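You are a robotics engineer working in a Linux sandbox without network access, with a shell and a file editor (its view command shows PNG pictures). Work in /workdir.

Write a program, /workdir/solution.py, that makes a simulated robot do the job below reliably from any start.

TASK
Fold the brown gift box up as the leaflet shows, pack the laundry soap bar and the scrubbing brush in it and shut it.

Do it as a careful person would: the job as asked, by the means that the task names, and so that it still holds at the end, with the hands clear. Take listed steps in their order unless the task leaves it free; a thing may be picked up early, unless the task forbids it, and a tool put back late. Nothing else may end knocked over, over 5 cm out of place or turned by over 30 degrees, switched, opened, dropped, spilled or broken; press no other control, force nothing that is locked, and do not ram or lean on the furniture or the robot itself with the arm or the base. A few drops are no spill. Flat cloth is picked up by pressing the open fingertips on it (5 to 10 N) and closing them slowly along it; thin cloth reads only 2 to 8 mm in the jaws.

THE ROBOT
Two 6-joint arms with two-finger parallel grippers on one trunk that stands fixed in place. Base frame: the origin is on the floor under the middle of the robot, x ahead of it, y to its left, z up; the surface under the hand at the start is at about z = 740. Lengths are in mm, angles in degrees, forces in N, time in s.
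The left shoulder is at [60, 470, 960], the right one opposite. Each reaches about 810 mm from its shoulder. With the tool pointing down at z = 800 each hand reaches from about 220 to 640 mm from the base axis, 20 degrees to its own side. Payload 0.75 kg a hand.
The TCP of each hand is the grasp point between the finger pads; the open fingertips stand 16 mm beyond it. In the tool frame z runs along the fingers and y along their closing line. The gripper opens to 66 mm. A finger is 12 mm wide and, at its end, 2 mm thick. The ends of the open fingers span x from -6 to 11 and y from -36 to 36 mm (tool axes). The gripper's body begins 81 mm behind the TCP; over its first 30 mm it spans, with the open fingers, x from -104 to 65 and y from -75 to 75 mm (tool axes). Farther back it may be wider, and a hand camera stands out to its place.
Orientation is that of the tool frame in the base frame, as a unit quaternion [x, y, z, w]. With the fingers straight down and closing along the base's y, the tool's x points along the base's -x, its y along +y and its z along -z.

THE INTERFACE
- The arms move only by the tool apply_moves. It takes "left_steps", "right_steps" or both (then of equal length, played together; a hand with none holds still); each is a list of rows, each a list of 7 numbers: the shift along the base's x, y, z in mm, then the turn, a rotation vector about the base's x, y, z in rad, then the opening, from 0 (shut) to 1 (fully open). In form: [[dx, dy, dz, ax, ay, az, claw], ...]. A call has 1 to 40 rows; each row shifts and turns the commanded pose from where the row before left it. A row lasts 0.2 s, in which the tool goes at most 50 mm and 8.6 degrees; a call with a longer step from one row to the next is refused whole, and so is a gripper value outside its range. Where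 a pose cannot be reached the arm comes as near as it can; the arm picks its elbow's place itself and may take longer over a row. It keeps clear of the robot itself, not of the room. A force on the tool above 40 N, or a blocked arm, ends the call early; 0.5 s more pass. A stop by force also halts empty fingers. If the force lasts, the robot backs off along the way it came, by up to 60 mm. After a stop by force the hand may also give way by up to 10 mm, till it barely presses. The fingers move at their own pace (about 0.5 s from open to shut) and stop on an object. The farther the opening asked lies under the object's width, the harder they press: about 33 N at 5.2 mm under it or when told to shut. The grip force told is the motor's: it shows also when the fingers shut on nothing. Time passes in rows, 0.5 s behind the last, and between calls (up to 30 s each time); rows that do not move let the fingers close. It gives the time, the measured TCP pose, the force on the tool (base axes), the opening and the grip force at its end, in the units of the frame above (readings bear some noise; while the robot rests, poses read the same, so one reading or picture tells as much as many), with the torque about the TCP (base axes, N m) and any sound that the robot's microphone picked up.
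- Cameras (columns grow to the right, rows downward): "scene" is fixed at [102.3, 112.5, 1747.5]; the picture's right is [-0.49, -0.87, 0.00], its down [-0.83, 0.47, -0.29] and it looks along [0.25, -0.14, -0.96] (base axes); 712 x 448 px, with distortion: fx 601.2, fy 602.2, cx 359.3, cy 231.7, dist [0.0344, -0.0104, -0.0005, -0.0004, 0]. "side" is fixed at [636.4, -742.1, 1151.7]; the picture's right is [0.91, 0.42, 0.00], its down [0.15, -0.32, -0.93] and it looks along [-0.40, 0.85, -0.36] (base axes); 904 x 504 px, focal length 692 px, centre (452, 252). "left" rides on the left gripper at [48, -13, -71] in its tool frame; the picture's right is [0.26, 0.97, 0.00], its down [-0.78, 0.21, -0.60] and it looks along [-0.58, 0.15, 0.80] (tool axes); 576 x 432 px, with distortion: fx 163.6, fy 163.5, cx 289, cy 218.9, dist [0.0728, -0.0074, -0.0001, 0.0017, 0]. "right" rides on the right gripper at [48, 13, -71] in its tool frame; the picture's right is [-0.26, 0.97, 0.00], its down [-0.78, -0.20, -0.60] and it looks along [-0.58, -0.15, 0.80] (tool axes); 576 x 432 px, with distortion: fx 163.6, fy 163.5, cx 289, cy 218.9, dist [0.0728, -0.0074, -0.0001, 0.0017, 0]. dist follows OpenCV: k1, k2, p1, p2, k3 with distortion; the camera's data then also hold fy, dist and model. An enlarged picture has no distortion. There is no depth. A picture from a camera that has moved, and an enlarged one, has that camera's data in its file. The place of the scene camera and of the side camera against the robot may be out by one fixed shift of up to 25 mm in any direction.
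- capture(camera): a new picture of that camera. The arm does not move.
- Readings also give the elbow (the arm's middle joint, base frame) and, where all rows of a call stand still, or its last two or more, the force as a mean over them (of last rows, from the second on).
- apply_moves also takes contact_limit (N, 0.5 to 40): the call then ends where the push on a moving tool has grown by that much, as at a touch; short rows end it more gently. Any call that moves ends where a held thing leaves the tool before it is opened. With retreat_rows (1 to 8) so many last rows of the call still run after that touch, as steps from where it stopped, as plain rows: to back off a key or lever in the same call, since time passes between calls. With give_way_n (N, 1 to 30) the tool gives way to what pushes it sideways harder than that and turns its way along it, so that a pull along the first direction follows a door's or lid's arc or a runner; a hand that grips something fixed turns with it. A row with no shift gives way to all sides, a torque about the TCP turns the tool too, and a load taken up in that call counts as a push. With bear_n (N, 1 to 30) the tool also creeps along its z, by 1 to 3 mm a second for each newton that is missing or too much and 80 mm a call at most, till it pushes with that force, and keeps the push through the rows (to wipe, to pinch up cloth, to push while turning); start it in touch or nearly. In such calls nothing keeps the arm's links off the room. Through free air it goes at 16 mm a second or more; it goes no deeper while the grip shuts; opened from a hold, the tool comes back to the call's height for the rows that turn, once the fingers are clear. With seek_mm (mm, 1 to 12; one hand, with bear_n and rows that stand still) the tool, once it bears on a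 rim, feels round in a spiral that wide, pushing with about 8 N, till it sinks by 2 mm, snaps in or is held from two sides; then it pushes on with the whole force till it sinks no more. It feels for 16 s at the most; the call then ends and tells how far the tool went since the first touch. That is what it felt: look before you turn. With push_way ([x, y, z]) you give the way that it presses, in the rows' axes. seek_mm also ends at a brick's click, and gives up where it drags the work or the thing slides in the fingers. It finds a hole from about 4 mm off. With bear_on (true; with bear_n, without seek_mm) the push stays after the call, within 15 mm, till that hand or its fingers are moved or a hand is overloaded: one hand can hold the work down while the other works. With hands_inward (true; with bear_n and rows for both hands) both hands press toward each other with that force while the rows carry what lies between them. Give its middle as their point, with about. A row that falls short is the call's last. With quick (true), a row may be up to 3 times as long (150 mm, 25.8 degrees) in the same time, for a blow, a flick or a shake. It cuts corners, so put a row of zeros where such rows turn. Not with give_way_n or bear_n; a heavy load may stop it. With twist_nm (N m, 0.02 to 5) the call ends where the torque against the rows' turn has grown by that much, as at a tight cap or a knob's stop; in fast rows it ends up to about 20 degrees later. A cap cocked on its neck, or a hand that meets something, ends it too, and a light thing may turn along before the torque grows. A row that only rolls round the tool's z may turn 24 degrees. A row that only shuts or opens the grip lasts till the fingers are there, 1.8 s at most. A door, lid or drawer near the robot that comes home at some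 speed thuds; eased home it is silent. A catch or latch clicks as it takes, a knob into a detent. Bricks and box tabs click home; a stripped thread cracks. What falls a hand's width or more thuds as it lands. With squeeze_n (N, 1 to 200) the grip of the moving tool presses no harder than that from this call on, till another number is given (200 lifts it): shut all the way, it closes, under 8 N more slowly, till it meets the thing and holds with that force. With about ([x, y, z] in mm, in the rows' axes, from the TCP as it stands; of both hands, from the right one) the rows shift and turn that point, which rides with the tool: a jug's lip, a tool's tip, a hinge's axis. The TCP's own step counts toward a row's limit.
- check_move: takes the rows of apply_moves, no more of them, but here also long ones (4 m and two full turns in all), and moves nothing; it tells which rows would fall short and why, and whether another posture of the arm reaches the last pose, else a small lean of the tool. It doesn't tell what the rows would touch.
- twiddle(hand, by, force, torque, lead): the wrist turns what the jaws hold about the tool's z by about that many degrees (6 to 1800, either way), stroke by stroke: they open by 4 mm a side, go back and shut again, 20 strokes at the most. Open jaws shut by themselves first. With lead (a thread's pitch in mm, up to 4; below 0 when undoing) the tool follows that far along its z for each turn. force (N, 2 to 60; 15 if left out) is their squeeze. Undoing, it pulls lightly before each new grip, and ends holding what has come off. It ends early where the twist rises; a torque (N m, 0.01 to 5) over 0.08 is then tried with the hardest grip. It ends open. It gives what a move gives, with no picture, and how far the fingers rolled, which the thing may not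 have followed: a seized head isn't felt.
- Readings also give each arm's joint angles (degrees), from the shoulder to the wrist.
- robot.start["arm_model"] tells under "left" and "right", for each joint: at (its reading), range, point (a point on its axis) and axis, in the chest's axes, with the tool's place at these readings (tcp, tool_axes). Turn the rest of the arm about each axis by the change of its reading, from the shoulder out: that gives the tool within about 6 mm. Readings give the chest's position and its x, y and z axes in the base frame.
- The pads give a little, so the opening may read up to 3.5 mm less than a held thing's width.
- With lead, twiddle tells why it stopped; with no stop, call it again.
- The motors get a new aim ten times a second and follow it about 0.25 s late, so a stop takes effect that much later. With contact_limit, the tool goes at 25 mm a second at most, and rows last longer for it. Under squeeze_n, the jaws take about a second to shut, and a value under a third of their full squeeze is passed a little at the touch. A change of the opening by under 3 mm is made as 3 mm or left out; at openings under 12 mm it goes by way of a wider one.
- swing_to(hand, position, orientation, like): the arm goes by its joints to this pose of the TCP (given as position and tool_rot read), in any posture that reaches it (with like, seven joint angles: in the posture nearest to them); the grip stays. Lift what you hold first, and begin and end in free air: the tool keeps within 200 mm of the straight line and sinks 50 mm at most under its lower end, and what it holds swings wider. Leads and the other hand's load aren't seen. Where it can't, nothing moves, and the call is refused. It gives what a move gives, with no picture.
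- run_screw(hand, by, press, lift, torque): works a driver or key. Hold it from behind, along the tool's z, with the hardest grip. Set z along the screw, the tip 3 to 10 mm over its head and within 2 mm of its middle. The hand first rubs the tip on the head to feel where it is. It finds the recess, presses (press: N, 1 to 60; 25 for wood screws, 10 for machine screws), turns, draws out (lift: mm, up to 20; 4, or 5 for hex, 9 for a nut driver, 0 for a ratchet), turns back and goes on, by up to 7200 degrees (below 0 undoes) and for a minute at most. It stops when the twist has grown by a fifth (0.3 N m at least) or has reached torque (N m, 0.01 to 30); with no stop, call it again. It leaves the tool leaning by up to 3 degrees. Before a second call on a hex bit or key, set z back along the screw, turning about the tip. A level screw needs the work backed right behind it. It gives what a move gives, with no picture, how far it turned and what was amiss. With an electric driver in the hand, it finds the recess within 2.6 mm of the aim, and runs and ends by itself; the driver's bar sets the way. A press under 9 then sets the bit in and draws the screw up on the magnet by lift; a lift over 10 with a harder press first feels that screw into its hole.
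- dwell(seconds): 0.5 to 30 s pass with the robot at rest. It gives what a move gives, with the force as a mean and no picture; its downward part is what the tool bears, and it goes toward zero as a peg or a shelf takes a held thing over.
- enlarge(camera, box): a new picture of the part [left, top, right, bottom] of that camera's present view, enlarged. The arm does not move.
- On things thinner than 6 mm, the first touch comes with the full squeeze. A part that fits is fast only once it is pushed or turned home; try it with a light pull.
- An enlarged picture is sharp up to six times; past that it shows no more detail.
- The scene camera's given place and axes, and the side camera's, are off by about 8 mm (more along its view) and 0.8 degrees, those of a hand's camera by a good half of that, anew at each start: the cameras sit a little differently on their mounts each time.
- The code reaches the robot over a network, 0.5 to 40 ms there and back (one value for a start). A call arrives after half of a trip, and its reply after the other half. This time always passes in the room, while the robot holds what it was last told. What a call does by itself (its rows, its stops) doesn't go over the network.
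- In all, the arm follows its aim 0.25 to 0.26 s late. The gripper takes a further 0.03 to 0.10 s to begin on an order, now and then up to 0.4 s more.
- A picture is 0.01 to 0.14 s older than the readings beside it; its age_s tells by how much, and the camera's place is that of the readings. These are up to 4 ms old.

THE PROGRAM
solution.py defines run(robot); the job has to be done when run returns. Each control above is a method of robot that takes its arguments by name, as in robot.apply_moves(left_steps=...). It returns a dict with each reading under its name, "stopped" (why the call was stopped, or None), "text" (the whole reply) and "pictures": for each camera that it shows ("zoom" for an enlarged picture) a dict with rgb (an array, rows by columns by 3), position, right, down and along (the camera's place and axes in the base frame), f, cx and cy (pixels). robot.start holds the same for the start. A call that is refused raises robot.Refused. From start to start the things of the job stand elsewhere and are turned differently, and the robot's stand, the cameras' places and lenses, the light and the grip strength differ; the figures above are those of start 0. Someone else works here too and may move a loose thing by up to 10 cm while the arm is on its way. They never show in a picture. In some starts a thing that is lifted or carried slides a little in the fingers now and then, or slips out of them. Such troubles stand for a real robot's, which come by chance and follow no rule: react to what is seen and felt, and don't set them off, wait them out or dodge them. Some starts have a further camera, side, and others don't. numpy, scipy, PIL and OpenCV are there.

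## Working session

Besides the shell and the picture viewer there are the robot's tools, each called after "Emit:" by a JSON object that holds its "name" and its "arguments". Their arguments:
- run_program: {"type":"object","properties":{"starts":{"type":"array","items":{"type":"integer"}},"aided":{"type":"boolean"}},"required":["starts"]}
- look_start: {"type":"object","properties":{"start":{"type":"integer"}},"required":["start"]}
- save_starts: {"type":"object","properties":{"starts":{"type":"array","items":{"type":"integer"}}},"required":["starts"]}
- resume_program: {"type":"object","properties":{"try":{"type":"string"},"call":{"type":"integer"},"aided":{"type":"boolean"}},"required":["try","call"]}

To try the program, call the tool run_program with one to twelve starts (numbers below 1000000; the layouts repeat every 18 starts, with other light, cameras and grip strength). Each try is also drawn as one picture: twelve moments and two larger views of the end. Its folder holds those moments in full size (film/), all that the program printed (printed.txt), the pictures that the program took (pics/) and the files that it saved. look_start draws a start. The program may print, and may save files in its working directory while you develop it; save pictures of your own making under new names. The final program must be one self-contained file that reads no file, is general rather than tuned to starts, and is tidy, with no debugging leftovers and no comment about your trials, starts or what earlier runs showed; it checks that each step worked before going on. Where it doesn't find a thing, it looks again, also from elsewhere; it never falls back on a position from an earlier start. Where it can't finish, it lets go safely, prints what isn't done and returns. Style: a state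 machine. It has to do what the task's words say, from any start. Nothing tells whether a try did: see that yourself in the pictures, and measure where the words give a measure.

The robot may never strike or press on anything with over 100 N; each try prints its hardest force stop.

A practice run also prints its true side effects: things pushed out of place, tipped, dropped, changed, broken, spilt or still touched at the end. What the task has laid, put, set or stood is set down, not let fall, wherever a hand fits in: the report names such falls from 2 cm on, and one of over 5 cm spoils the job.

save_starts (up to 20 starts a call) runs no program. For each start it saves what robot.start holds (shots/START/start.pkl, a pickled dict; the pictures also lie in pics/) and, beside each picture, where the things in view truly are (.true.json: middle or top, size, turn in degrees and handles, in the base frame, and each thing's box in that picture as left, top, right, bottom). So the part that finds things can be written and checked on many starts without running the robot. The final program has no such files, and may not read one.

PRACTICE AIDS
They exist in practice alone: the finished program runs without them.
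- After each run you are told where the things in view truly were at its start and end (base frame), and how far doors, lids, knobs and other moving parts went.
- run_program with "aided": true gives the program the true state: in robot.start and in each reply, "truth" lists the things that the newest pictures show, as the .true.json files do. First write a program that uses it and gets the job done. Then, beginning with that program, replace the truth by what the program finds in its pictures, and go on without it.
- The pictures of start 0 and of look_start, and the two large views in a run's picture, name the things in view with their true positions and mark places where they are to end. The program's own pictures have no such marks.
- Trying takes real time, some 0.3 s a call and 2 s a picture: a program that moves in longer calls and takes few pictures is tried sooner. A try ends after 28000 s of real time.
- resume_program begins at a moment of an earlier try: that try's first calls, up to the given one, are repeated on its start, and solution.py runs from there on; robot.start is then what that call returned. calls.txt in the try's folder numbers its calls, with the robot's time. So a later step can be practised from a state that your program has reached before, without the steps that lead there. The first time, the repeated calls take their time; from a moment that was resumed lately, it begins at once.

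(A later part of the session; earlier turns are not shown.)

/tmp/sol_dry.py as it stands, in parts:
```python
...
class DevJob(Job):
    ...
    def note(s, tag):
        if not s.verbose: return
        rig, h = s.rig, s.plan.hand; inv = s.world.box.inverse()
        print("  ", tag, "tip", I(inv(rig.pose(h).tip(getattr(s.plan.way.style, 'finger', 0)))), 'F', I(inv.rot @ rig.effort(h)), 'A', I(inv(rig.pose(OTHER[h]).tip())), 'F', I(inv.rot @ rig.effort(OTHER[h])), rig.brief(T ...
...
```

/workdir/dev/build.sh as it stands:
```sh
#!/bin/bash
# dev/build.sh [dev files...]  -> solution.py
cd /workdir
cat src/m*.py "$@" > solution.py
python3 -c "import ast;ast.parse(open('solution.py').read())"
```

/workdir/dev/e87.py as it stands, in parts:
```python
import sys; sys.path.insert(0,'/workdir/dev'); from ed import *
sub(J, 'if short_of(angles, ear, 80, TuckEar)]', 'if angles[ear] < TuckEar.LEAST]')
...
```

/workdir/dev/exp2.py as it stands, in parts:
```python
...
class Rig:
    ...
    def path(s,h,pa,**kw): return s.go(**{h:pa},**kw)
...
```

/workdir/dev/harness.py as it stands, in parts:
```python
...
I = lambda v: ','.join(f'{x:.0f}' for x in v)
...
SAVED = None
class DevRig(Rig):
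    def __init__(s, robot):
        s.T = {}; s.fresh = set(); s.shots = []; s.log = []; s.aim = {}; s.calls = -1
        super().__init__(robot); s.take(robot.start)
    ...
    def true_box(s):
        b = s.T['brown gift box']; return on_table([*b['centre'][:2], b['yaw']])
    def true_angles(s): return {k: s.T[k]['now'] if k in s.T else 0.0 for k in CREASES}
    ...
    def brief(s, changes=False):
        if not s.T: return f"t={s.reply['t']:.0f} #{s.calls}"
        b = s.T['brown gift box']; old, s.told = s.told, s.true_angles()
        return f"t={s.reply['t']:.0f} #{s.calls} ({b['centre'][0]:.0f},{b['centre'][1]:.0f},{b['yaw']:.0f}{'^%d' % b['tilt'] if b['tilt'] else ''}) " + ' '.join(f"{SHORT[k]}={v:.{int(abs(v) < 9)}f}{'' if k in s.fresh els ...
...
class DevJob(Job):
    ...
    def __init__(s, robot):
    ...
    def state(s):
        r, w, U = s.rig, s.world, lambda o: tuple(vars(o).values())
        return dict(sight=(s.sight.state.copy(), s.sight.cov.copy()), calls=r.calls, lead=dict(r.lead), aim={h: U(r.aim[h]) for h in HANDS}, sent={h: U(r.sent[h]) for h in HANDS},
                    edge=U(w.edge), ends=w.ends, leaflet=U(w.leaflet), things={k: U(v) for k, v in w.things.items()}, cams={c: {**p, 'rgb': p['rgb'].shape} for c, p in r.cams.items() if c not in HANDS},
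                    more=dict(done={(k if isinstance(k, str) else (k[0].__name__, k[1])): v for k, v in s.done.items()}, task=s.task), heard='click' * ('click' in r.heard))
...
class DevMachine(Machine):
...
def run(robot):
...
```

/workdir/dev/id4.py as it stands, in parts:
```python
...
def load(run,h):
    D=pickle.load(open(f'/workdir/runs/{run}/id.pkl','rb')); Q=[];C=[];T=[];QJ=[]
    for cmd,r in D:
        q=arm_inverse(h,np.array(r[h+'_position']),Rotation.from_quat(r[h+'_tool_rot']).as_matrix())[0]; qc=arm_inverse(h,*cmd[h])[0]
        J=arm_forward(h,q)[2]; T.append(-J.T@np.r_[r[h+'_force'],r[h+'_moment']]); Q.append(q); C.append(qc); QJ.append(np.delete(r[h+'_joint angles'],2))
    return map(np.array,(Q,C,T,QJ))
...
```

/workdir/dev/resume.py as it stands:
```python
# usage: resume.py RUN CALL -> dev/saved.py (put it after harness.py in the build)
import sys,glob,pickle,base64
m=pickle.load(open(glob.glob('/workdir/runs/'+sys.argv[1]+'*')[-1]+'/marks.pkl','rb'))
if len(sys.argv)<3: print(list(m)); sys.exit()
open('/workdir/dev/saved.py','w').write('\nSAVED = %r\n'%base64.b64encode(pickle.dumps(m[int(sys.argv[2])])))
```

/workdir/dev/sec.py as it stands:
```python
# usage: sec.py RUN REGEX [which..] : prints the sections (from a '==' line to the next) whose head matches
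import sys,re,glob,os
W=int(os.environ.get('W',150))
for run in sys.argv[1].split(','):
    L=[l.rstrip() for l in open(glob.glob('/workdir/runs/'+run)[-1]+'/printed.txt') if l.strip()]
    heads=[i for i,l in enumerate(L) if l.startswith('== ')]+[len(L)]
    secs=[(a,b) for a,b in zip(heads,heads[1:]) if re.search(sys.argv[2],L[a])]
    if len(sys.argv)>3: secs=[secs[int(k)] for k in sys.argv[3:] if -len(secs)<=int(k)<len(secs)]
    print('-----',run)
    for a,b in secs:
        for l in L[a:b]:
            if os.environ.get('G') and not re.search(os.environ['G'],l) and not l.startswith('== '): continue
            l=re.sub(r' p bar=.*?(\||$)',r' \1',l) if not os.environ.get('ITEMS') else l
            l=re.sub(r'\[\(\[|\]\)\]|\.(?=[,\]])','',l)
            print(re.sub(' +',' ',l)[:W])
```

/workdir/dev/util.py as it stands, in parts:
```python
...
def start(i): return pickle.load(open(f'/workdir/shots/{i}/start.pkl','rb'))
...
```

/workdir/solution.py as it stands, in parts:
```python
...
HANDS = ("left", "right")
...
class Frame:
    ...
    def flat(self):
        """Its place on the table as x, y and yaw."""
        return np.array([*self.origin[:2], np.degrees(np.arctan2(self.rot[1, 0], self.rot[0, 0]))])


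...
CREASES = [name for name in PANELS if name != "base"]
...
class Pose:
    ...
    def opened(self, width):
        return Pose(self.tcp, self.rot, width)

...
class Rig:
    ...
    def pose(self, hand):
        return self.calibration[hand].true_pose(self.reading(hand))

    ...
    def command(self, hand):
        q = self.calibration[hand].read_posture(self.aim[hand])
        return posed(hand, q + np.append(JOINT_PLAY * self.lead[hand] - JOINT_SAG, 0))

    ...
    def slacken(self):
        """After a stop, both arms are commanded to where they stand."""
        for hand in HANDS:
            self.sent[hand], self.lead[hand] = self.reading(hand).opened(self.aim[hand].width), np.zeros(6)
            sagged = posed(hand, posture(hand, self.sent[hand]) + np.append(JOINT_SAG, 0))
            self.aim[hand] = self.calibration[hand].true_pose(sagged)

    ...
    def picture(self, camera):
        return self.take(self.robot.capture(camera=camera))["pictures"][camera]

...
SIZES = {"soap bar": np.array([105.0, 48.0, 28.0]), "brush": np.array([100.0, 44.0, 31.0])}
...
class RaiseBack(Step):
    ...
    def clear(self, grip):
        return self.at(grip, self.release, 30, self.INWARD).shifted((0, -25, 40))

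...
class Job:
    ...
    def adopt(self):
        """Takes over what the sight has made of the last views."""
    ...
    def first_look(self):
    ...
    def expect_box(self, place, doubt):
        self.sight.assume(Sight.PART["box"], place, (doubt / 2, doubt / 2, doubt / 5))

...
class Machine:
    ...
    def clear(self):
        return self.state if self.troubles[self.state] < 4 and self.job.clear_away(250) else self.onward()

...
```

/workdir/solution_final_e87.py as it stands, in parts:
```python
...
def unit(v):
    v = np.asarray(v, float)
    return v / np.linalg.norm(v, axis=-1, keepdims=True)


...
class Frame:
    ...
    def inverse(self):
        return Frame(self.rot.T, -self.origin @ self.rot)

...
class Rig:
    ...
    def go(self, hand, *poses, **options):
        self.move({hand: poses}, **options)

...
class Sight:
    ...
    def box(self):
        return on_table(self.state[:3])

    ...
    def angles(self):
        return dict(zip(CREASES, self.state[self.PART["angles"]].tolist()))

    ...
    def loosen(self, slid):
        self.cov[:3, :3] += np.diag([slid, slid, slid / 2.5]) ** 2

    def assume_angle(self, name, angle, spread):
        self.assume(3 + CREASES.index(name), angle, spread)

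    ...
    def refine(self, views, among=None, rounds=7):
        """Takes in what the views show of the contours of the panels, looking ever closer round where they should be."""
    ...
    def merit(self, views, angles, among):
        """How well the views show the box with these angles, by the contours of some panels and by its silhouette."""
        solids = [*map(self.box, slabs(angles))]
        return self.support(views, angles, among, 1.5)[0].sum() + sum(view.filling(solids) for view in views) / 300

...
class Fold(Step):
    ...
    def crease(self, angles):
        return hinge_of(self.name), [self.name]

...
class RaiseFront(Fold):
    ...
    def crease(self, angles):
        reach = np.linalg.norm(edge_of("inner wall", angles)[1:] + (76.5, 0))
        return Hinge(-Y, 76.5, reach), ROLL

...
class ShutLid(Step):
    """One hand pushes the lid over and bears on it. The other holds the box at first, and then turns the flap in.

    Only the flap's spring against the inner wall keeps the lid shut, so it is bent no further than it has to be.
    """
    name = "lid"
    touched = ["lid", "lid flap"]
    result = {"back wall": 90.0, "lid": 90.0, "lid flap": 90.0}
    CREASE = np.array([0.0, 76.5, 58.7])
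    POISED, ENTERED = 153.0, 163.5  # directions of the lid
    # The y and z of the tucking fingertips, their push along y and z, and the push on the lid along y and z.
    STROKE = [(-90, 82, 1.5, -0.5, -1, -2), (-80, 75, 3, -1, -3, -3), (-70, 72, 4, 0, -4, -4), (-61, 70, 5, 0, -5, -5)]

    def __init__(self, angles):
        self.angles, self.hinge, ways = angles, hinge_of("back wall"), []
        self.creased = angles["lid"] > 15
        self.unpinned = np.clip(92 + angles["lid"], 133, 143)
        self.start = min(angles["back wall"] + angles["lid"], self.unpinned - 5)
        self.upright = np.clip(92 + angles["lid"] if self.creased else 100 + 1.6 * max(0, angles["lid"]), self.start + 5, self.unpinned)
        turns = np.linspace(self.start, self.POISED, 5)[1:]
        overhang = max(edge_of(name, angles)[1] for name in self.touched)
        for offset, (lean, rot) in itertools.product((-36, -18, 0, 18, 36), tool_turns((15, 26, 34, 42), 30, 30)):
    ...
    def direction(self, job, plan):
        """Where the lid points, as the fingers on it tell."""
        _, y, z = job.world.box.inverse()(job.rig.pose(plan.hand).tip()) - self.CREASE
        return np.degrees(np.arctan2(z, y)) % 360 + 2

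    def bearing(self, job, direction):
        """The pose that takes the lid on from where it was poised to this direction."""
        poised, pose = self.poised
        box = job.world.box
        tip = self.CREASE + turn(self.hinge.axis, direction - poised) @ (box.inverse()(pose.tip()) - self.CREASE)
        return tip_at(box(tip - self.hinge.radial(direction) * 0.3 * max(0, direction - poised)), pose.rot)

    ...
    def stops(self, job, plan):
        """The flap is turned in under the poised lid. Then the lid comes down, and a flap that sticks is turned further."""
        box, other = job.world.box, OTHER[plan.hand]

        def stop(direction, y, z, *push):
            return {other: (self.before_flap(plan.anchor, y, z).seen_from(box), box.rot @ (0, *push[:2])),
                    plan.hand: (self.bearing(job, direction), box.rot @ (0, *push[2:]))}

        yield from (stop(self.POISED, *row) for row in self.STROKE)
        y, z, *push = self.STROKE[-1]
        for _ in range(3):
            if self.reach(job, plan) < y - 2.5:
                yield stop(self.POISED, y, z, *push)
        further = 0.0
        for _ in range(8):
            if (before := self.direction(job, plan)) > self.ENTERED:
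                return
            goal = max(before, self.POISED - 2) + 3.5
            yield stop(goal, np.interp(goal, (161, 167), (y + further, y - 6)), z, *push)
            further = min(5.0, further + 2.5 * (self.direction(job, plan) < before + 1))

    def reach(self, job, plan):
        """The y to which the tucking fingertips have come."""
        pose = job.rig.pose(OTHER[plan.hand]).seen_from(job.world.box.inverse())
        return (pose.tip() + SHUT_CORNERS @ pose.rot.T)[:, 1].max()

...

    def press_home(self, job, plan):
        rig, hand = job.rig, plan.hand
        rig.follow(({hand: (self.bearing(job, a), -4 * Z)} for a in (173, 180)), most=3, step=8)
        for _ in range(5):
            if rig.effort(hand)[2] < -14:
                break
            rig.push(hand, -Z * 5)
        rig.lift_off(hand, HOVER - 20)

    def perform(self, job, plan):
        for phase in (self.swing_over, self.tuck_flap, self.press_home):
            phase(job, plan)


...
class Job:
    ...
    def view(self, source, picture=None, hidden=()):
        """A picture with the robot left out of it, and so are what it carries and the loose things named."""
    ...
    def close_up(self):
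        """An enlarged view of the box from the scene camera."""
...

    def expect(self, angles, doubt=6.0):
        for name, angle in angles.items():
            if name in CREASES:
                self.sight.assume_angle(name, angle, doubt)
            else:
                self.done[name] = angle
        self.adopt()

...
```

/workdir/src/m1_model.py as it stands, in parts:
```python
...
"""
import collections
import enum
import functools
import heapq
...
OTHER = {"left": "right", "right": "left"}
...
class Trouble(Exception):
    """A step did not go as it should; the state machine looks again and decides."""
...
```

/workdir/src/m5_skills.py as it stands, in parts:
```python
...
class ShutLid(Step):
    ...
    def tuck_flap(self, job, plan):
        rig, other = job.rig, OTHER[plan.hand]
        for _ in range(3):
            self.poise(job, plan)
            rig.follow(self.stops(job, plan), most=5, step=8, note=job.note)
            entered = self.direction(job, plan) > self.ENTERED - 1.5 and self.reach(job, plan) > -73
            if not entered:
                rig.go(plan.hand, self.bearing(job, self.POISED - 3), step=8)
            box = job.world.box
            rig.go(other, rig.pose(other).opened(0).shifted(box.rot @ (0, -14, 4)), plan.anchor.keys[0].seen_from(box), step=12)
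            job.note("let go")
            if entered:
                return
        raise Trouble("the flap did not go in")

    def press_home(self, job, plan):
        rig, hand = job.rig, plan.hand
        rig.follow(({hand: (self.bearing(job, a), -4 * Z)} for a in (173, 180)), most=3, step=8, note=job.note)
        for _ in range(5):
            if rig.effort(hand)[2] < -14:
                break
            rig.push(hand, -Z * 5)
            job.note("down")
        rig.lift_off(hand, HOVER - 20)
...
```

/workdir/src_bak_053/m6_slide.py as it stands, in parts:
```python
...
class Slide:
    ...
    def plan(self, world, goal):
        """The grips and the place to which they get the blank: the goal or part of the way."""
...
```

```bash
cd /workdir && head -20 src/m1_model.py && cat dev/t74.py && cat dev/final.sh && cat > dev/e96.py <<'E'
import sys; sys.path.insert(0,'/workdir/dev'); from ed import *
sub(K,'''    # The y and z of the tucking fingertips, their push along y and z, and the push on the lid along y and z.
    STROKE = [(-90, 82, 1.5, -0.5, -1, -2), (-80, 75, 3, -1, -3, -3), (-70, 72, 4, 0, -4, -4), (-61, 70, 5, 0, -5, -5)]
''','''    # The y and z of the tucking fingertips, their push along y and z, and the push on the lid along y and z.
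    STROKE = [(-90, 82, 1.5, -0.5, -1, -2), (-80, 75, 3, -1, -3, -3), (-70, 72, 4, 0, -4, -4), (-61, 70, 5, 0, -5, -5)]
    RISE = (0.0, 1.0, 2.5, 2.5)  # degrees that the lid is let up meanwhile, so that the flap's edge clears the ridge
''')
sub(K,'''        yield from (stop(self.POISED, *row) for row in self.STROKE)
        y, z, *push = self.STROKE[-1]
        for _ in range(3):
            if self.reach(job, plan) < y - 2.5:
                yield stop(self.POISED, y, z, *push)
''','''        for row, rise in zip(self.STROKE[:-1], self.RISE):
            yield stop(self.POISED - rise, *row)
            if self.direction(job, plan) > self.POISED + 2.5 - rise / 2:
                yield stop(self.POISED - rise, *row)
        y, z, *push = self.STROKE[-1]
        for _ in range(4):
            if self.reach(job, plan) < y - 2.5:
                yield stop(self.POISED - self.RISE[-1], y, z, *push)
''')
sub(K,'''            job.note("let go")
            if entered:
                return
        raise Trouble("the flap did not go in")
''','''            job.note("let go")
            if entered and self.flap_is_in(job, plan):
                return
            rig.go(plan.hand, self.bearing(job, self.POISED - 3), step=8)
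        raise Trouble("the flap did not go in")

    def flap_is_in(self, job, plan):
        """Looks before the lid is pressed down, for a flap that is pressed flat on the ridge loses its crease."""
        job.expect({"back wall": 88.0, "lid": self.direction(job, plan) - 86}, doubt=3.0)
        inside, *outside = job.merits(OTHER[plan.hand], "lid flap", (93, 55, 40))
        job.note(f"flap merits {inside:.0f} {outside[0]:.0f} {outside[1]:.0f}")
        return inside > max(outside) - 4
''')
sub(J,'''    def expect(self, angles, doubt=6.0):
''','''    def merits(self, hand, name, choices):
        """How well a hand's camera and the scene camera show the box with a crease at each of these angles."""
        views, merits = [self.close_up(), self.view(hand)], []
        for angle in choices:
            sight = copy.deepcopy(self.sight)
            sight.loosen(9.0)
            sight.assume_angle(name, angle, 5.0)
            sight.refine(views)
            merits.append(sight.merit(views, sight.angles, None))
        return merits

    def expect(self, angles, doubt=6.0):
''')
sub('/workdir/src/m1_model.py','import collections\n','import collections\nimport copy\n')
E
python3 dev/e96.py
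```

```text
"""Folds the gift box, packs the soap bar and the brush into it and shuts it.

Lengths are in mm, forces in N, angles in degrees unless a name says otherwise.
Box frame: origin on the table under the middle of the base, y toward the lid, z up.
"""
import collections
import enum
import functools
import heapq
import itertools
from dataclasses import dataclass, replace

import cv2
import numpy as np
from scipy.spatial.transform import Rotation

HANDS = ("left", "right")
OTHER = {"left": "right", "right": "left"}
X, Y, Z = np.eye(3)
TABLE_Z = 740.0

# injected troubles, by layout
def once(cls, name, before=None):
    real = getattr(cls, name); state = []
    def wrapped(self, job, plan):
        if not state:
            state.append(1); print('   INJECT', name)
            return before(self, job, plan, real) if before else (_ for _ in ()).throw(Trouble('injected in ' + name))
        return real(self, job, plan)
    setattr(cls, name, wrapped)
def short_stops(self, job, plan, real):
    return itertools.islice(real(self, job, plan), 3)
def main(job):
    x, y, _ = job.rig.true_box().flat(); DevMachine.MOST_TROUBLES = 5
    near = lambda a, b: abs(x - a) + abs(y - b) < 6
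    if near(335, 76) or near(358, 32) or near(353, 105): once(RollOver, 'press_ridge')
    if near(335, 76) or near(358, 32): once(ShutLid, 'poise')
    if near(353, 105): once(ShutLid, 'stops', short_stops)
    DevMachine(job).run()
#!/bin/bash
# the program without the dev notes
cd /workdir; cat src/m*.py | grep -v '^ *\(job\|self\)\.note(' | grep -v '^ *if note: note(' | sed 's/, note=job\.note//; s/, note=None//' > solution.py
python3 -c "import solution" && ! grep -n 'note[(=]' solution.py | grep -v note_trouble
```

Emit:
{"name": "save_starts", "arguments": {"starts": [181]}}

```text
shots/181: start.pkl, pics/000_scene.true.json, pics/000_right.true.json, pics/000_left.true.json, pics/000_side.true.json
```

```bash
cd /workdir && dev/build.sh dev/harness.py && cat > dev/mk181.py <<'E'
import sys,pickle,base64; sys.path.insert(0,'/workdir')
from solution import *
class Rb: start=pickle.load(open('/workdir/shots/181/start.pkl','rb'))
job=DevJob(Rb); job.first_look()
job.task='SHUT'; job.world.things.clear(); job.done.update({k:1 for k in SIZES},seated=1); job.rig.heard='click'
open('/workdir/dev/saved.py','w').write('\nSAVED = %r\n'%base64.b64encode(pickle.dumps(job.state())))
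E
python3 dev/mk181.py && cat > dev/t96.py <<'E'

def fresh(job):
    rig = job.rig
    rig.slacken()
    for h in HANDS: rig.aim[h] = rig.pose(h).opened(0); rig.sent[h] = rig.command(h)
    for c in ('scene', 'left', 'right'): rig.picture(c)
    T = rig.true_angles()
    for k in CREASES: job.sight.assume_angle(k, T[k] if k in rig.T else 90, 2)
    job.expect_box(rig.true_box().flat(), 8); job.adopt()
def main(job):
    fresh(job)
    b = job.rig.true_box(); print(job.rig.brief())
    for dy in (0, -10, -22):
        job.expect_box([*b(np.array([0, dy, 0.]))[:2], b.flat()[2]], 3); job.expect({'back wall': 88.0, 'lid': 82.0}, doubt=3)
        t = _time.process_time()
        print(dy, I(job.merits('left', 'lid flap', (93, 55, 40))), _time.process_time() - t)
E
dev/build.sh dev/harness.py dev/saved.py dev/t96.py
```

```text
   edge 318,132,23 -1196,524 leaflet 508,416,38
```

Emit:
{"name": "resume_program", "arguments": {"try": "089_start181", "call": 779, "aided": true}}

```text
start 181: the program ran to its end; ended at 1089 s after 9 calls; force stops 0; side effects: gift box lid is still touched; picture: runs/097_start181/film.png
truly, at the start (base frame, mm): brown gift box middle [353.0, 105.0, 741.0], turned 32.0 degrees; laundry soap bar middle [486.0, -139.0, 754.0], turned 98.0 degrees; brown gift box inside top [352.0, 107.0, 743.0], turned 32.0 degrees; scrubbing brush middle [595.0, -107.0, 755.0], turned -58.0 degrees; brown gift box back wall middle [297.0, 195.0, 741.0], turned to -0.0 degrees (shut 90.0, open 0.0); brown gift box left back ear middle [196.0, 129.0, 741.0], turned to 0.0 degrees (shut 90.0, open 0.0); brown gift box left side middle [251.0, 42.0, 741.0], turned to -0.0 degrees (shut 90.0, open 0.0); brown gift box right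 back ear middle [400.0, 256.0, 741.0], turned to 0.0 degrees (shut 90.0, open 0.0); brown gift box right side middle [454.0, 169.0, 741.0], turned to -0.0 degrees (shut 90.0, open 0.0); brown gift box lid middle [244.0, 280.0, 741.0], turned to 0.0 degrees (shut 90.0, open 0.0); brown gift box front wall middle [408.0, 16.0, 741.0], turned to -0.0 degrees (shut 90.0, open 0.0); brown gift box left lid wing middle [150.0, 225.0, 741.0], turned to 0.0 degrees (shut 90.0, open 0.0); brown gift box right lid wing middle [334.0, 340.0, 741.0], turned to 0.0 degrees (shut 90.0, open 0.0); brown gift box wall top middle [425.0, -11.0, 741.0], turned to -0.0 degrees (shut 90.0, open 0.0); brown gift box left front ear middle [305.0, -45.0, 741.0], turned to -0.0 degrees (shut 90.0, open 0.0); brown gift box right front ear middle [509.0, 82.0, 741.0], turned to -0.0 degrees (shut 90.0, open 0.0)
truly, at the end (base frame, mm): brown gift box middle [337.0, 104.0, 741.0], turned -171.0 degrees; brown gift box lid middle [338.0, 97.0, 809.0], turned to 82.8 degrees (shut 90.0, open 0.0); brown gift box wall top middle [326.0, 177.0, 798.0], turned to 93.3 degrees (shut 90.0, open 0.0); brown gift box lid flap middle [325.0, 185.0, 804.0], turned to 50.1 degrees (shut 90.0, open 0.0); brown gift box front wall middle [325.0, 180.0, 770.0], turned to 89.5 degrees (shut 90.0, open 0.0); brown gift box right front ear middle [264.0, 168.0, 770.0], turned to 89.6 degrees (shut 90.0, open 0.0); brown gift box right lid wing middle [252.0, 91.0, 789.0], turned to 92.7 degrees (shut 90.0, open 0.0); brown gift box left lid wing middle [421.0, 116.0, 789.0], turned to 96.3 degrees (shut 90.0, open 0.0); brown gift box right side middle [246.0, 91.0, 770.0], turned to 90.2 degrees (shut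 90.0, open 0.0); brown gift box left side middle [427.0, 118.0, 770.0], turned to 89.7 degrees (shut 90.0, open 0.0); brown gift box back wall middle [348.0, 28.0, 770.0], turned to 88.4 degrees (shut 90.0, open 0.0); brown gift box right back ear middle [287.0, 22.0, 770.0], turned to 89.6 degrees (shut 90.0, open 0.0); leaflet middle [575.0, 470.0, 873.0], turned -52.0 degrees
truly, parts that move: brown gift box back wall turns from 90 (shut) to 0 (open) degrees: -0 at the start, -0 to 88.4 on the way, 88.4 at the end; brown gift box left back ear turns from 90 (shut) to 0 (open) degrees: 0 at the start, 0 to 89.5 on the way, 89.5 at the end; brown gift box left side turns from 90 (shut) to 0 (open) degrees: -0 at the start, -0 to 89.7 on the way, 89.7 at the end; brown gift box right back ear turns from 90 (shut) to 0 (open) degrees: 0 at the start, 0 to 89.6 on the way, 89.6 at the end; brown gift box right side turns from 90 (shut) to 0 (open) degrees: -0 at the start, -0 to 90.2 on the way, 90.2 at the end; brown gift box lid turns from 90 (shut) to 0 (open) degrees: 0 at the start, 0 to 82.8 on the way, 82.8 at the end; brown gift box front wall turns from 90 (shut) to 0 (open) degrees: -0 at the start, -0 to 89.5 on the way, 89.5 at the end; brown gift box left lid wing turns from 90 (shut) to 0 (open) degrees: 0 at the start, 0 to 96.6 on the way, 96.3 at the end
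```

```bash
cd /workdir && head -c 1500 runs/096_start181/printed.txt | sed 's/  */ /g'
```

```text
head: cannot open 'runs/096_start181/printed.txt' for reading: No such file or directory
```

```bash
cd /workdir && head -c 1500 runs/097_start181/printed.txt | sed 's/  */ /g'
```

```text
t=1088 #3 (337,104,-171) fw=90 wt=93 iw=86? bw=88 l=83 lf=50 ls=90 llw=96 rs=90 rlw=93 p bar=308,108,757,98,0
0 134,165,165 0.31204671900000003
-10 147,162,162 0.299006196
-22 141,164,163 0.3038045360000001
END t=1088 #9 (337,104,-171) fw=90 wt=93 iw=86? bw=88 l=83 lf=50 ls=90 lbe=90? llw=96 rs=90 rfe=90 rbe=90 rlw=93 p bar=308,108,757,98,0
 
```

```bash
cd /workdir && cat > dev/e97.py <<'E'
import sys; sys.path.insert(0,'/workdir/dev'); from ed import *
s=open(K).read()
a=s.index('            if entered and self.flap_is_in'); b=s.index('    def press_home')
s=s[:a]+'''            if entered:
                return
        raise Trouble("the flap did not go in")

    def check_flap(self, job, plan):
        """Looks before the lid is pressed down, for a flap that is pressed flat on the ridge loses its crease."""
        job.expect({"back wall": 88.0, "lid": self.direction(job, plan) - 86}, doubt=3.0)
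        if job.likeliest_angle(OTHER[plan.hand], "lid flap", 93, (55, 40)) < 72:
            job.rig.go(plan.hand, self.bearing(job, self.POISED - 3), step=8)
            raise Trouble("the flap has slipped out over the front wall")

'''+s[b:]
s=s.replace('(self.swing_over, self.tuck_flap, self.press_home)','(self.swing_over, self.tuck_flap, self.check_flap, self.press_home)')
open(K,'w').write(s)
s=open(J).read()
a=s.index('    def merits('); b=s.index('    def expect(self')
s=s[:a]+'''    def likeliest_angle(self, hand, name, expected, others):
        """The angle of a crease as a hand's camera and the scene camera show it, with the benefit of the doubt for what is expected."""
        views, fits = [self.close_up(), self.view(hand)], []
        for angle in (expected, *others):
            sight = copy.deepcopy(self.sight)
            sight.loosen(9.0)
            sight.assume_angle(name, angle, 5.0)
            sight.refine(views)
            fits.append((sight.merit(views, sight.angles, None) + 5 * (angle == expected), sight.angles[name]))
        self.note("fits " + " ".join(f"{merit:.0f}@{angle:.0f}" for merit, angle in fits))
        return max(fits)[1]

'''+s[b:]
open(J,'w').write(s)
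E
python3 dev/e97.py; sed -n '/^class Fetch/,/^def choose_place/p' src/m6_slide.py | head -110; grep -n -A22 "^def plan_fetch" src/m6_slide.py; grep -n "SIZES =" -A2 src/m1_model.py; python3 dev/sec.py 083_start117,086_start153,088_start171,077_start63,077_start81 Fetch | cut -c1-200
```

```text
class Fetch(Drag):
    """Slides a loose thing in the same way. A finger that slipped would tip it over."""
    EDGEWAYS = 0.6

    def __init__(self, name, world, shift):
        self.name, self.touched, self.lay_at = name, [name], world.things[name]
        super().__init__(world, [world.box.inverse()(self.lay_at((x, 0, SIZES[name][2]))) for x in (0, -12, 12, -34, 34)], shift)

    def viewpoint(self, hover):
        """The fingers point at the thing, and are open so as not to hide it from the camera."""
        return hover.shifted(Z * 12 - hover.rot[:, 2] * (80, 80, 0)).opened(JAW)

    def surcharge(self, hand, way, world):
        """The whole arm has to keep off the box, and the finger is best near the thing's middle."""
        start = way.keys[1].seen_from(world.box)
        balls = np.array([arm_balls(hand, start.tcp + share * self.shift, start.rot, 0.0) for share in (0, 0.33, 0.67, 1)])
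        clear = (box_distance(world.box.inverse()(balls), world.angles) - ARM_RADII).min() > 8
        off_middle = np.linalg.norm((start.tip() - self.lay_at.origin)[:2])
        return super().surcharge(hand, way, world) + 2.5 * (off_middle > 20) if clear else np.inf

    def look(self, job, plan):
        job.spot(self.name, plan.hand)
        job.rig.go(plan.hand, job.rig.aim[plan.hand].opened(0))

    def take_hold(self, job, plan):
        thing = job.world.things[self.name]
        job.rig.press_on(plan.hand, plan.way.keys[1].seen_from(job.world.box).shifted(thing.origin - self.lay_at.origin), -self.PRESS * Z)
        job.world.things[self.name] = Frame(thing.rot, thing.origin + self.shift)


def line_of_places(start, goal, count):
    return start + np.outer(np.linspace(0, 1, count), [*(goal - start)[:2], wrap(goal[2] - start[2])])


def plan_move(world, goal):
    """A step that takes the box to the goal, or as far toward it as one hand can, with its plan; or None."""
    here, standing = world.box.flat(), max(world.angles[side] for side in SIDES) > 65
    for share in (1, 0.7, 0.45, 0.25):
        places = line_of_places(here, line_of_places(here, goal, 21)[int(20 * share)], 13)
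        if standing:
            step = Carry(world, places)
        else:
            spots = lying(grid((-50, 0, 50), (-105, -40, 0, 40, 105, 205)), world.angles)
            step = Drag(world, spots, (places[-1] - here) * (1, 1, 0))
        plan = best_plan(step, world, TRIFLING)
        if plan and plan.cost < BEARABLE + 2:
            return step, plan
    return None


def rim_points(angles):
    """Points along the edges of all panels, in the box frame."""
    points = []
    for name, frame in panel_frames(angles).items():
        corners = np.pad(PANELS[name].outline, ((0, 0), (0, 1)))
        for a, b in zip(corners, np.roll(corners, 1, 0)):
            points.extend(frame(np.linspace(a, b, int(np.linalg.norm(b - a) / 40) + 1, endpoint=False)))
    return np.array(points)


def room_at(world, rim, places):
    """How much room the box has round it at each of these places, and before it would tip off the table."""
    c, s = cosd(places[:, 2:]), sind(places[:, 2:])
    points = np.vstack([rim, rim.mean(0)])
    points = np.stack([places[:, :1] + c * points[:, 0] - s * points[:, 1], places[:, 1:2] + s * points[:, 0] + c * points[:, 1],
                       TABLE_Z + points[:, 2] + 0 * c], -1)
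    middles = np.stack([points[:, -1], np.pad(places[:, :2], ((0, 0), (0, 1)))], 1)
    return np.minimum(world.distance(points, berth=0).min(1), world.edge.inverse()(middles)[..., 0].min(1) - 45)


def choose_place(world, now, later, most):
245:def plan_fetch(name, world):
246-    """A step that drags a loose thing to where an arm can pick it up, with its plan; or None."""
247-    thing = world.things[name]
248-    for length, heading in itertools.product((60, 90, 120, 160, 200), range(0, 360, 20)):
249-        shift = turn(Z, heading) @ X * length
250-        swept = thing(rim_of(name)) + np.linspace(0.15, 1, 7)[:, None, None] * shift
251-        roomy = room_beside(name, world, swept) > 10 and room_beside(name, world, swept[-1]) > 28
252-        moved = replace(world, things={**world.things, name: Frame(thing.rot, thing.origin + shift)})
253-        if roomy and world.edge.inverse()(swept)[..., 0].min() > 15 and within_grasp(name, moved):
254-            step = Fetch(name, world, shift)
255-            if plan := best_plan(step, world, TRIFLING):
256-                return step, plan
257-    return None
258-
259-
260-@dataclass
261-class Load:
262-    """A thing between the fingers, with the pose in which it was taken and where it lay then."""
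263-    name: str
264-    hand: str
265-    taken_at: Pose
266-    lay_at: Frame
267-
----- 083_start117
== Fetch soap bar right cost 2.9 z 5,-3,-8 tip -134,-256,28
 spot 632,-48,90 true 627,-50,754,-88
 drag tip -149,-247,28 F -9,7,-12 A 258,153,300 F 0,-1,3 t=32 #29 (405,123,78)
 drag tip -162,-236,28 F -8,8,-11 A 258,153,300 F 0,-2,3 t=34 #30 (405,123,78)
 drag tip -177,-225,28 F -8,8,-14 A 258,153,300 F 0,-1,3 t=35 #31 (405,123,78)
 drag tip -192,-214,28 F -8,7,-13 A 258,153,300 F 0,-2,2 t=36 #32 (405,123,78)
 drag tip -206,-202,28 F -7,6,-12 A 258,153,300 F -0,-2,3 t=37 #33 (405,123,78)
 done t=44 #38 (405,123,78) | err 5,6,-0
== Fetch brush right cost 5.8 z -7,0,-7 tip -89,394,31
 spot 700,-180,123 true 696,-181,755,119
 drag tip -68,389,35 F 5,-3,-15 A -181,-345,310 F 1,-1,2 t=1008 #761 (395,34,-139) brush=697,-182,755,121,0
 TROUBLE the finger has slipped off the brush t=1009 #762 (395,34,-139) brush=674,-194,762,129,85
 done t=1017 #768 (395,34,-139) fw=90 wt=91 iw=88 bw=26 l=-0.7 lf=56 ls=90 lfe=90 lbe=90? llw=95? rs=89 rfe=90 rbe=91 rlw=93 | err 8,2,-0 lfe+8 rfe-6
== Fetch brush right cost 2.0 z -4,-2,-9 tip -262,190,31
 spot 692,-188,129 true 676,-193,762,132
 drag tip -266,191,44 F 1,5,-18 A 96,-416,310 F -0,-1,3 t=1062 #798 (405,-1,-180) brush=674,-201,762,132,90
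 drag tip -260,212,44 F 8,8,-17 A 96,-416,310 F 0,-1,3 t=1063 #799 (405,-1,-180) brush=668,-222,762,131,90
 drag tip -250,231,44 F 8,6,-16 A 96,-416,310 F 0,-1,3 t=1064 #800 (405,-1,-180) brush=658,-241,762,131,90
 drag tip -240,247,44 F 8,5,-14 A 96,-416,310 F 1,0,3 t=1065 #801 (405,-1,-180) brush=648,-256,762,131,90
 drag tip -230,261,44 F 7,6,-15 A 96,-416,310 F 1,-1,3 t=1066 #802 (405,-1,-180) brush=639,-271,762,131,90
 done t=1074 #807 (405,-1,-180) fw=90 wt=89 iw=90 bw=26 l=-0.9 lf=56 ls=90? lfe=90 lbe=90? llw=95 rs=89 rfe=90 rbe=91 rlw=93 | err 8,2,0 lfe+8 rfe-6 r
== Fetch brush right cost 0.6 z -5,0,-9 tip -240,278,31
 spot 652,-268,135 true 638,-271,762,131
 drag tip -241,260,41 F 4,-6,-24 A 97,-413,309 F 2,-1,3 t=1084 #815 (405,-1,-180) brush=631,-254,762,132,85
 drag tip -221,225,42 F 9,1,-11 A 97,-413,309 F 1,-0,3 t=1086 #816 (405,-1,-180) brush=612,-220,762,133,85
 drag tip -213,214,42 F 6,-1,-10 A 97,-413,309 F 1,-0,3 t=1086 #817 (405,-1,-180) brush=604,-209,762,133,85
 done t=1091 #822 (405,-1,-180) fw=90 wt=89 iw=90 bw=26 l=-0.9 lf=56 ls=90? lfe=90 lbe=90? llw=95 rs=89 rfe=90 rbe=91 rlw=93 | err 8,2,0 lfe+8 rfe-6 r
----- 086_start153
== Fetch brush right cost 3.2 z -7,0,-7 tip -83,342,31
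 spot 708,-180,123 true 696,-181,755,119
 drag tip -60,346,30 F 5,-1,-15 A -169,-355,310 F 0,-1,2 t=1049 #797 (403,35,-139) brush=686,-191,755,120,0
 drag tip -37,347,29 F 6,-1,-12 A -169,-355,310 F 1,-1,3 t=1050 #798 (403,35,-139) brush=675,-200,755,120,0
 TROUBLE the finger has slipped off the brush t=1052 #799 (403,35,-139) brush=655,-212,762,122,88
 done t=1059 #805 (403,35,-139) fw=90 wt=95 iw=84 bw=26 l=0.9 lf=50 ls=90 lfe=90 lbe=89? llw=96? rs=90 rfe=90 rbe=93 rlw=93 | err 15,2,0 wt-5 iw+6 l+4
== Fetch brush right cost 2.5 z -5,-3,-8 tip -161,296,31
 spot 680,-204,126 true 659,-210,762,122
 drag tip -153,304,48 F 12,1,-18 A -119,-401,309 F 0,-0,2 t=1100 #832 (380,-4,-153) brush=655,-214,762,120,90
 drag tip -134,310,48 F 11,0,-17 A -119,-401,309 F 1,-0,2 t=1102 #833 (380,-4,-153) brush=640,-227,762,120,90
 drag tip -115,315,48 F 9,-1,-16 A -119,-401,309 F 1,0,1 t=1103 #834 (380,-4,-153) brush=625,-241,762,119,90
 drag tip -97,319,48 F 9,-1,-14 A -119,-401,309 F 1,-2,2 t=1104 #835 (380,-4,-153) brush=611,-252,762,119,90
 drag tip -80,322,47 F 8,-1,-13 A -119,-401,309 F 0,0,2 t=1105 #836 (380,-4,-153) brush=597,-262,762,118,90
 done t=1110 #841 (380,-4,-153) fw=90 wt=91 iw=88 bw=26 l=0.7 lf=50 ls=90 lfe=90 lbe=88? llw=96? rs=90 rfe=90 rbe=93 rlw=93 | err 14,3,0 lfe-5 rfe-5
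----- 088_start171
== Fetch soap bar right cost 2.7 z -5,3,-8 tip -83,418,28
 spot 744,-260,12 true 741,-265,754,-166
 drag tip -67,417,29 F 12,-0,-13 A -191,-372,311 F 2,-5,-1 t=1029 #777 (399,2,-140)
 drag tip -44,420,29 F 12,-1,-15 A -191,-372,311 F 2,-3,-2 t=1030 #778 (399,2,-140)
 drag tip -24,422,29 F 12,-1,-15 A -191,-372,311 F 3,-3,-1 t=1031 #779 (399,2,-140)
 done t=1037 #784 (399,2,-140) fw=90 wt=94 iw=85 bw=27 lf=47 ls=90 lfe=90 lbe=90? llw=95? rs=90 rfe=90 rbe=92 rlw=93 | err 4,5,-1 wt-4 iw+5 l+4 rfe-5
== Fetch brush right cost 2.9 z -6,0,-8 tip -112,342,31
 spot 700,-180,123 true 696,-181,755,119
 drag tip -95,347,34 F 11,-1,-14 A -189,-372,307 F 1,-0,4 t=1079 #812 (399,2,-140) brush=685,-192,755,120,0
 drag tip -73,349,34 F 11,-2,-17 A -189,-372,307 F -1,-2,2 t=1080 #813 (399,2,-140) brush=668,-208,755,119,0
 drag tip -51,349,34 F 10,-2,-14 A -189,-372,307 F 0,-1,3 t=1082 #814 (399,2,-140) brush=651,-222,755,119,0
 drag tip -30,349,34 F 10,-2,-13 A -189,-372,307 F -0,0,3 t=1083 #815 (399,2,-140) brush=634,-235,755,119,0
 drag tip -10,348,33 F 8,-2,-12 A -189,-372,307 F 1,-1,3 t=1084 #816 (399,2,-140) brush=619,-246,755,119,0
 drag tip 9,348,33 F 7,-3,-12 A -189,-372,307 F 0,-0,2 t=1085 #817 (399,2,-140) brush=603,-258,755,120,0
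 done t=1092 #822 (399,2,-140) fw=90 wt=94 iw=85 bw=27 lf=47 ls=90 lfe=90 lbe=90? llw=95? rs=90 rfe=90 rbe=92 rlw=93 | err 4,6,-1 wt-4 iw+5 l+4 rfe-6
----- 077_start63
== Fetch brush right cost 3.0 z 6,4,-7 tip 344,-80,31
 spot 712,-176,120 true 696,-182,755,119
 drag tip 333,-82,38 F -6,-4,-12 A -245,319,308 F -1,0,2 t=1035 #792 (406,25,-22) brush=679,-180,755,119,0
 drag tip 311,-86,38 F -7,-6,-14 A -245,319,308 F -1,1,2 t=1036 #793 (406,25,-22) brush=658,-175,755,119,0
 drag tip 292,-93,38 F -6,-6,-14 A -245,319,308 F -2,-0,2 t=1037 #794 (406,25,-22) brush=637,-175,755,119,0
 drag tip 274,-102,38 F -6,-5,-13 A -245,319,308 F -1,0,2 t=1038 #795 (406,25,-22) brush=617,-176,755,119,0
 drag tip 257,-110,38 F -7,-5,-13 A -245,319,308 F -1,-0,2 t=1039 #796 (406,25,-22) brush=598,-178,755,119,0
 drag tip 238,-119,38 F -6,-6,-13 A -245,319,308 F -1,1,2 t=1040 #797 (406,25,-22) brush=577,-179,755,119,0
 done t=1046 #802 (406,25,-22) fw=90 wt=94 iw=86 bw=27 lf=46 ls=90 lfe=90 lbe=92 llw=91 rs=91 rfe=90 rbe=92? rlw=96? | err 14,4,-0 wt-4 iw+4 lfe-6 rfe
----- 077_start81
== Fetch brush right cost 2.8 z 5,3,-8 tip 353,-81,31
 spot 704,-180,123 true 696,-182,755,119
 drag tip 341,-85,39 F -8,-5,-14 A -211,330,308 F -1,0,2 t=1068 #834 (388,30,-21) brush=683,-177,755,119,0
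 drag tip 318,-89,38 F -7,-6,-14 A -211,330,308 F -2,-0,3 t=1070 #835 (388,30,-21) brush=660,-173,755,119,0
 drag tip 300,-96,38 F -7,-7,-14 A -211,330,308 F -1,-0,2 t=1071 #836 (388,30,-21) brush=640,-173,755,119,0
 drag tip 281,-105,38 F -6,-6,-13 A -211,330,308 F -1,0,3 t=1072 #837 (388,30,-21) brush=620,-175,755,119,0
 drag tip 263,-113,38 F -6,-6,-13 A -211,330,308 F -1,0,3 t=1073 #838 (388,30,-21) brush=599,-177,755,119,0
 drag tip 246,-121,38 F -6,-4,-10 A -211,330,308 F -0,0,3 t=1074 #839 (388,30,-21) brush=581,-177,755,119,0
 done t=1080 #844 (388,30,-21) fw=90 wt=90 iw=90 bw=26 lf=46 ls=90 lfe=90 lbe=89 llw=91 rs=90 rfe=90 rbe=92? rlw=94? | err 7,4,0 lfe-5 rfe-5
```

```bash
cd /workdir && grep -n "^SIZES" src/*.py; sed -n '/^class Drag/,/^class Fetch/p' src/m6_slide.py; cat dev/dry3.py; python3 - <<'E'
import json,glob
for t in json.load(open('/workdir/shots/181/pics/000_scene.true.json')):
    if 'brush' in str(t.get('name')) or 'soap' in str(t.get('name')): print(t)
E
```

```text
src/m3_plan.py:5:SIZES = {"soap bar": np.array([105.0, 48.0, 28.0]), "brush": np.array([100.0, 44.0, 31.0])}
class Drag(Step):
    """Slides the flat blank straight over the table, under one pressing fingertip."""
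    name = "box"
    PRESS = 14.0
    EDGEWAYS = 0.73  # a finger that slants more than this over its narrow edge has no grip

    def __init__(self, world, spots, shift):
        self.shift, along, ways = shift, shift @ world.box.rot, []
        for way in anchor_ways(spots, (0, 15, 28, 38, 45)):
            hover, press = way.keys
            if abs(press.rot[2, 0] / press.rot[2, 2]) < self.EDGEWAYS:
                ways.append(Way(way.cost, [self.viewpoint(hover), press, press.shifted(along), hover.shifted(along)], way.style))
        self.work = Choice(ways, [(1, world.angles)])

    def viewpoint(self, hover):
        return hover

    def surcharge(self, hand, way, world):
        """The finger needs the table under it."""
        ends = world.edge.inverse()(world.box(way.style) + np.outer((0, 1), self.shift))
        return 0.0 if ends[:, 0].min() > 30 else np.inf

    def take_hold(self, job, plan):
        job.rig.press_on(plan.hand, plan.way.keys[1].seen_from(job.world.box), -self.PRESS * Z)
        job.expect_box(job.world.box.flat() + self.shift, doubt=15)

    def perform(self, job, plan):
        rig, hand, extra = job.rig, plan.hand, -self.PRESS * Z
        self.take_hold(job, plan)
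        start, drag = rig.pose(hand).opened(0), unit(self.shift) * self.PRESS / 2
        for share in np.linspace(0, 1, int(np.linalg.norm(self.shift) / 22) + 2)[1:]:
            pose = start.shifted(self.shift * share)
            rig.go(hand, rig.sprung(hand, pose, extra + drag), step=8)
            level = pose.shifted(Z * (rig.pose(hand).tcp - pose.tcp)[2])
            if level.tcp[2] < pose.tcp[2] - 14:
                raise Trouble(f"the finger has slipped off the {self.name}")
            sideways = capped((extra + 0.4 * rig.lag_force(hand, level)) * (1, 1, 0), 6)
            extra = sideways + Z * (extra[2] - 0.5 * (self.PRESS + rig.effort(hand)[2]))
            job.note("drag")
        rig.lift_off(hand, HOVER - 20)


class Fetch(Drag):
# usage: dry3.py starts.. : the state machine's plans, offline, on the rooms of run 067 (else rooms.pkl)
from g1 import *
import dry
I=dry.I
class Dry(Job):
    def __init__(s,i):
        s.done={'tabs':0,'soap bar':0,'brush':0}; s.out=[]; s.G=None; s.load=None
        if glob.glob(f'/workdir/runs/067_start{i}'):
            L,S,P,V,G=load(f'067_start{i}'); near=S.box.flat(); e,ends=find_table(G); lf=find_leaflet(G,e,near)[1]
            s.world=World(S.box,e,lf,{},{**dict.fromkeys(CREASES,0.),**s.done},ends); print('corner',I(e((0,ends[0],0))[:2]),ends); s.G=Job.grounds(s,V)
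            s.world.things={n:find_thing(n,s.G,near,700)[1] for n in SIZES}
        else: s.world=dry.world_of(i)
    def survey(s,wide=False): return None
    def grounds(s,v):
        for g in s.G: g.leave_out([f(block(n)) for n,f in s.world.things.items()])
        return s.G
    def carry_out(s,step,plan):
        w=s.world; tag=f"{type(step).__name__[0]}{''.join(x[0] for x in step.name.split())}{plan.cost:.0f}"
        w.angles={**w.angles,**step.result}
        if isinstance(step,Pack): del w.things[step.name]; s.done[step.name]=1
        elif isinstance(step,Transfer): w.things[step.name]=w.box@step.place; tag=f"Park-{step.name[:2]}({I(w.things[step.name].flat())}){plan.cost:.0f}"
        elif isinstance(step,Carry): w.box=on_table(step.places[-1]); tag=f'[C {I(w.box.flat())} {plan.cost:.0f}]'
        elif isinstance(step,Drag) and step.name=='box': w.box=on_table(w.box.flat()+step.shift); tag=f'[D {I(w.box.flat())} {plan.cost:.0f}]'
        elif isinstance(step,Drag): w.things[step.name]=Frame(np.eye(3),step.shift)@w.things[step.name]; tag=f'Fetch-{step.name[:2]}({I(w.things[step.name].flat())}){plan.cost:.0f}'
        s.out.append(tag)
    def withdraw(s): pass
class M(Machine):
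    MOST_TROUBLES=4
    def check(s): return s.onward()
    def note_trouble(s,e):
        super().note_trouble(e)
        s.job.out.append("TROUBLE")
        if not isinstance(e,Trouble): raise e
if __name__=='__main__':
    for i in map(int,sys.argv[1:]):
        t=time.time(); j=Dry(i); m=M(j); m.state=m.task=State.CLEAR; m.run(); print(i,f'{time.time()-t:.0f}s',' '.join(j.out),flush=True)Traceback (most recent call last):
  File "<stdin>", line 3, in <module>
AttributeError: 'str' object has no attribute 'get'
```

```bash
cd /workdir && ls runs/089_start189/pics/*.png | tail -62 | xargs -n1 basename | tr '\n' ' '; python3 dev/resume.py 086_start153 | tail -c 120; python3 dev/resume.py 083_start117 | tail -c 120
```

```text
720_left.png 721_right.png 722_zoom.png 725_right.png 733_left.png 755_left.png 756_right.png 757_zoom.png 759_left.png 767_left.png 768_right.png 769_zoom.png 772_left.png 778_right.png 786_left.png 787_right.png 788_zoom.png 791_right.png 793_right.png 799_right.png 807_left.png 808_right.png 809_zoom.png 811_right.png 826_left.png 827_right.png 828_zoom.png 831_left.png 838_left.png 839_right.png 840_zoom.png 843_right.png 847_left.png 848_right.png 849_zoom.png 853_right.png 865_left.png 866_right.png 867_zoom.png 869_left.png 877_left.png 878_right.png 879_zoom.png 881_left.png 890_left.png 891_right.png 892_zoom.png 895_right.png 898_right.png 904_right.png 912_left.png 913_right.png 914_zoom.png 917_right.png 923_left.png 928_right.png 943_left.png 944_right.png 945_zoom.png 948_left.png 949_right.png 950_zoom.png 388, 414, 441, 452, 496, 530, 560, 585, 612, 623, 649, 680, 706, 736, 747, 765, 787, 805, 817, 825, 841, 863, 895, 900]
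441, 485, 510, 531, 554, 579, 591, 617, 647, 671, 701, 713, 730, 752, 768, 781, 789, 807, 822, 833, 846, 866, 898, 903]
```

```bash
cd /workdir && cat > dev/e98.py <<'E'
import sys; sys.path.insert(0,'/workdir/dev'); from ed import *
sub(S,'''    """Slides a loose thing in the same way. A finger that slipped would tip it over."""''','''    """Slides a loose thing in the same way. The finger presses behind its middle line, so as not to tip it over."""''')
sub(S,'''        super().__init__(world, [world.box.inverse()(self.lay_at((x, 0, SIZES[name][2]))) for x in (0, -12, 12, -34, 34)], shift)
''','''        behind = -8 * unit(shift) @ self.lay_at.rot[:, 1]
        super().__init__(world, [world.box.inverse()(self.lay_at((x, behind, SIZES[name][2]))) for x in (0, -12, 12, -34, 34)], shift)
''')
E
python3 dev/e98.py && cat > dev/t98.py <<'E'

# the first stroke falls short, so that the flap stays outside
def inject():
    real = ShutLid.tuck_flap; state = []
    def wrapped(self, job, plan):
        if not state:
            state.append(1); print('   INJECT short stroke')
            bf, re = self.before_flap, self.reach
            self.before_flap = lambda hold, y, z: bf(hold, min(y, -88), z)
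            self.reach = lambda job, plan: -60
        return real(self, job, plan)
    ShutLid.tuck_flap = wrapped
def main(job):
    DevMachine.MOST_TROUBLES = 6
    if SAVED or int(round(job.rig.true_box().flat()[0])) % 2: inject()
    DevMachine(job).run()
E
python3 dev/resume.py 086_start153 787 && dev/build.sh dev/harness.py dev/saved.py dev/t98.py
```

```text
(no output)
```

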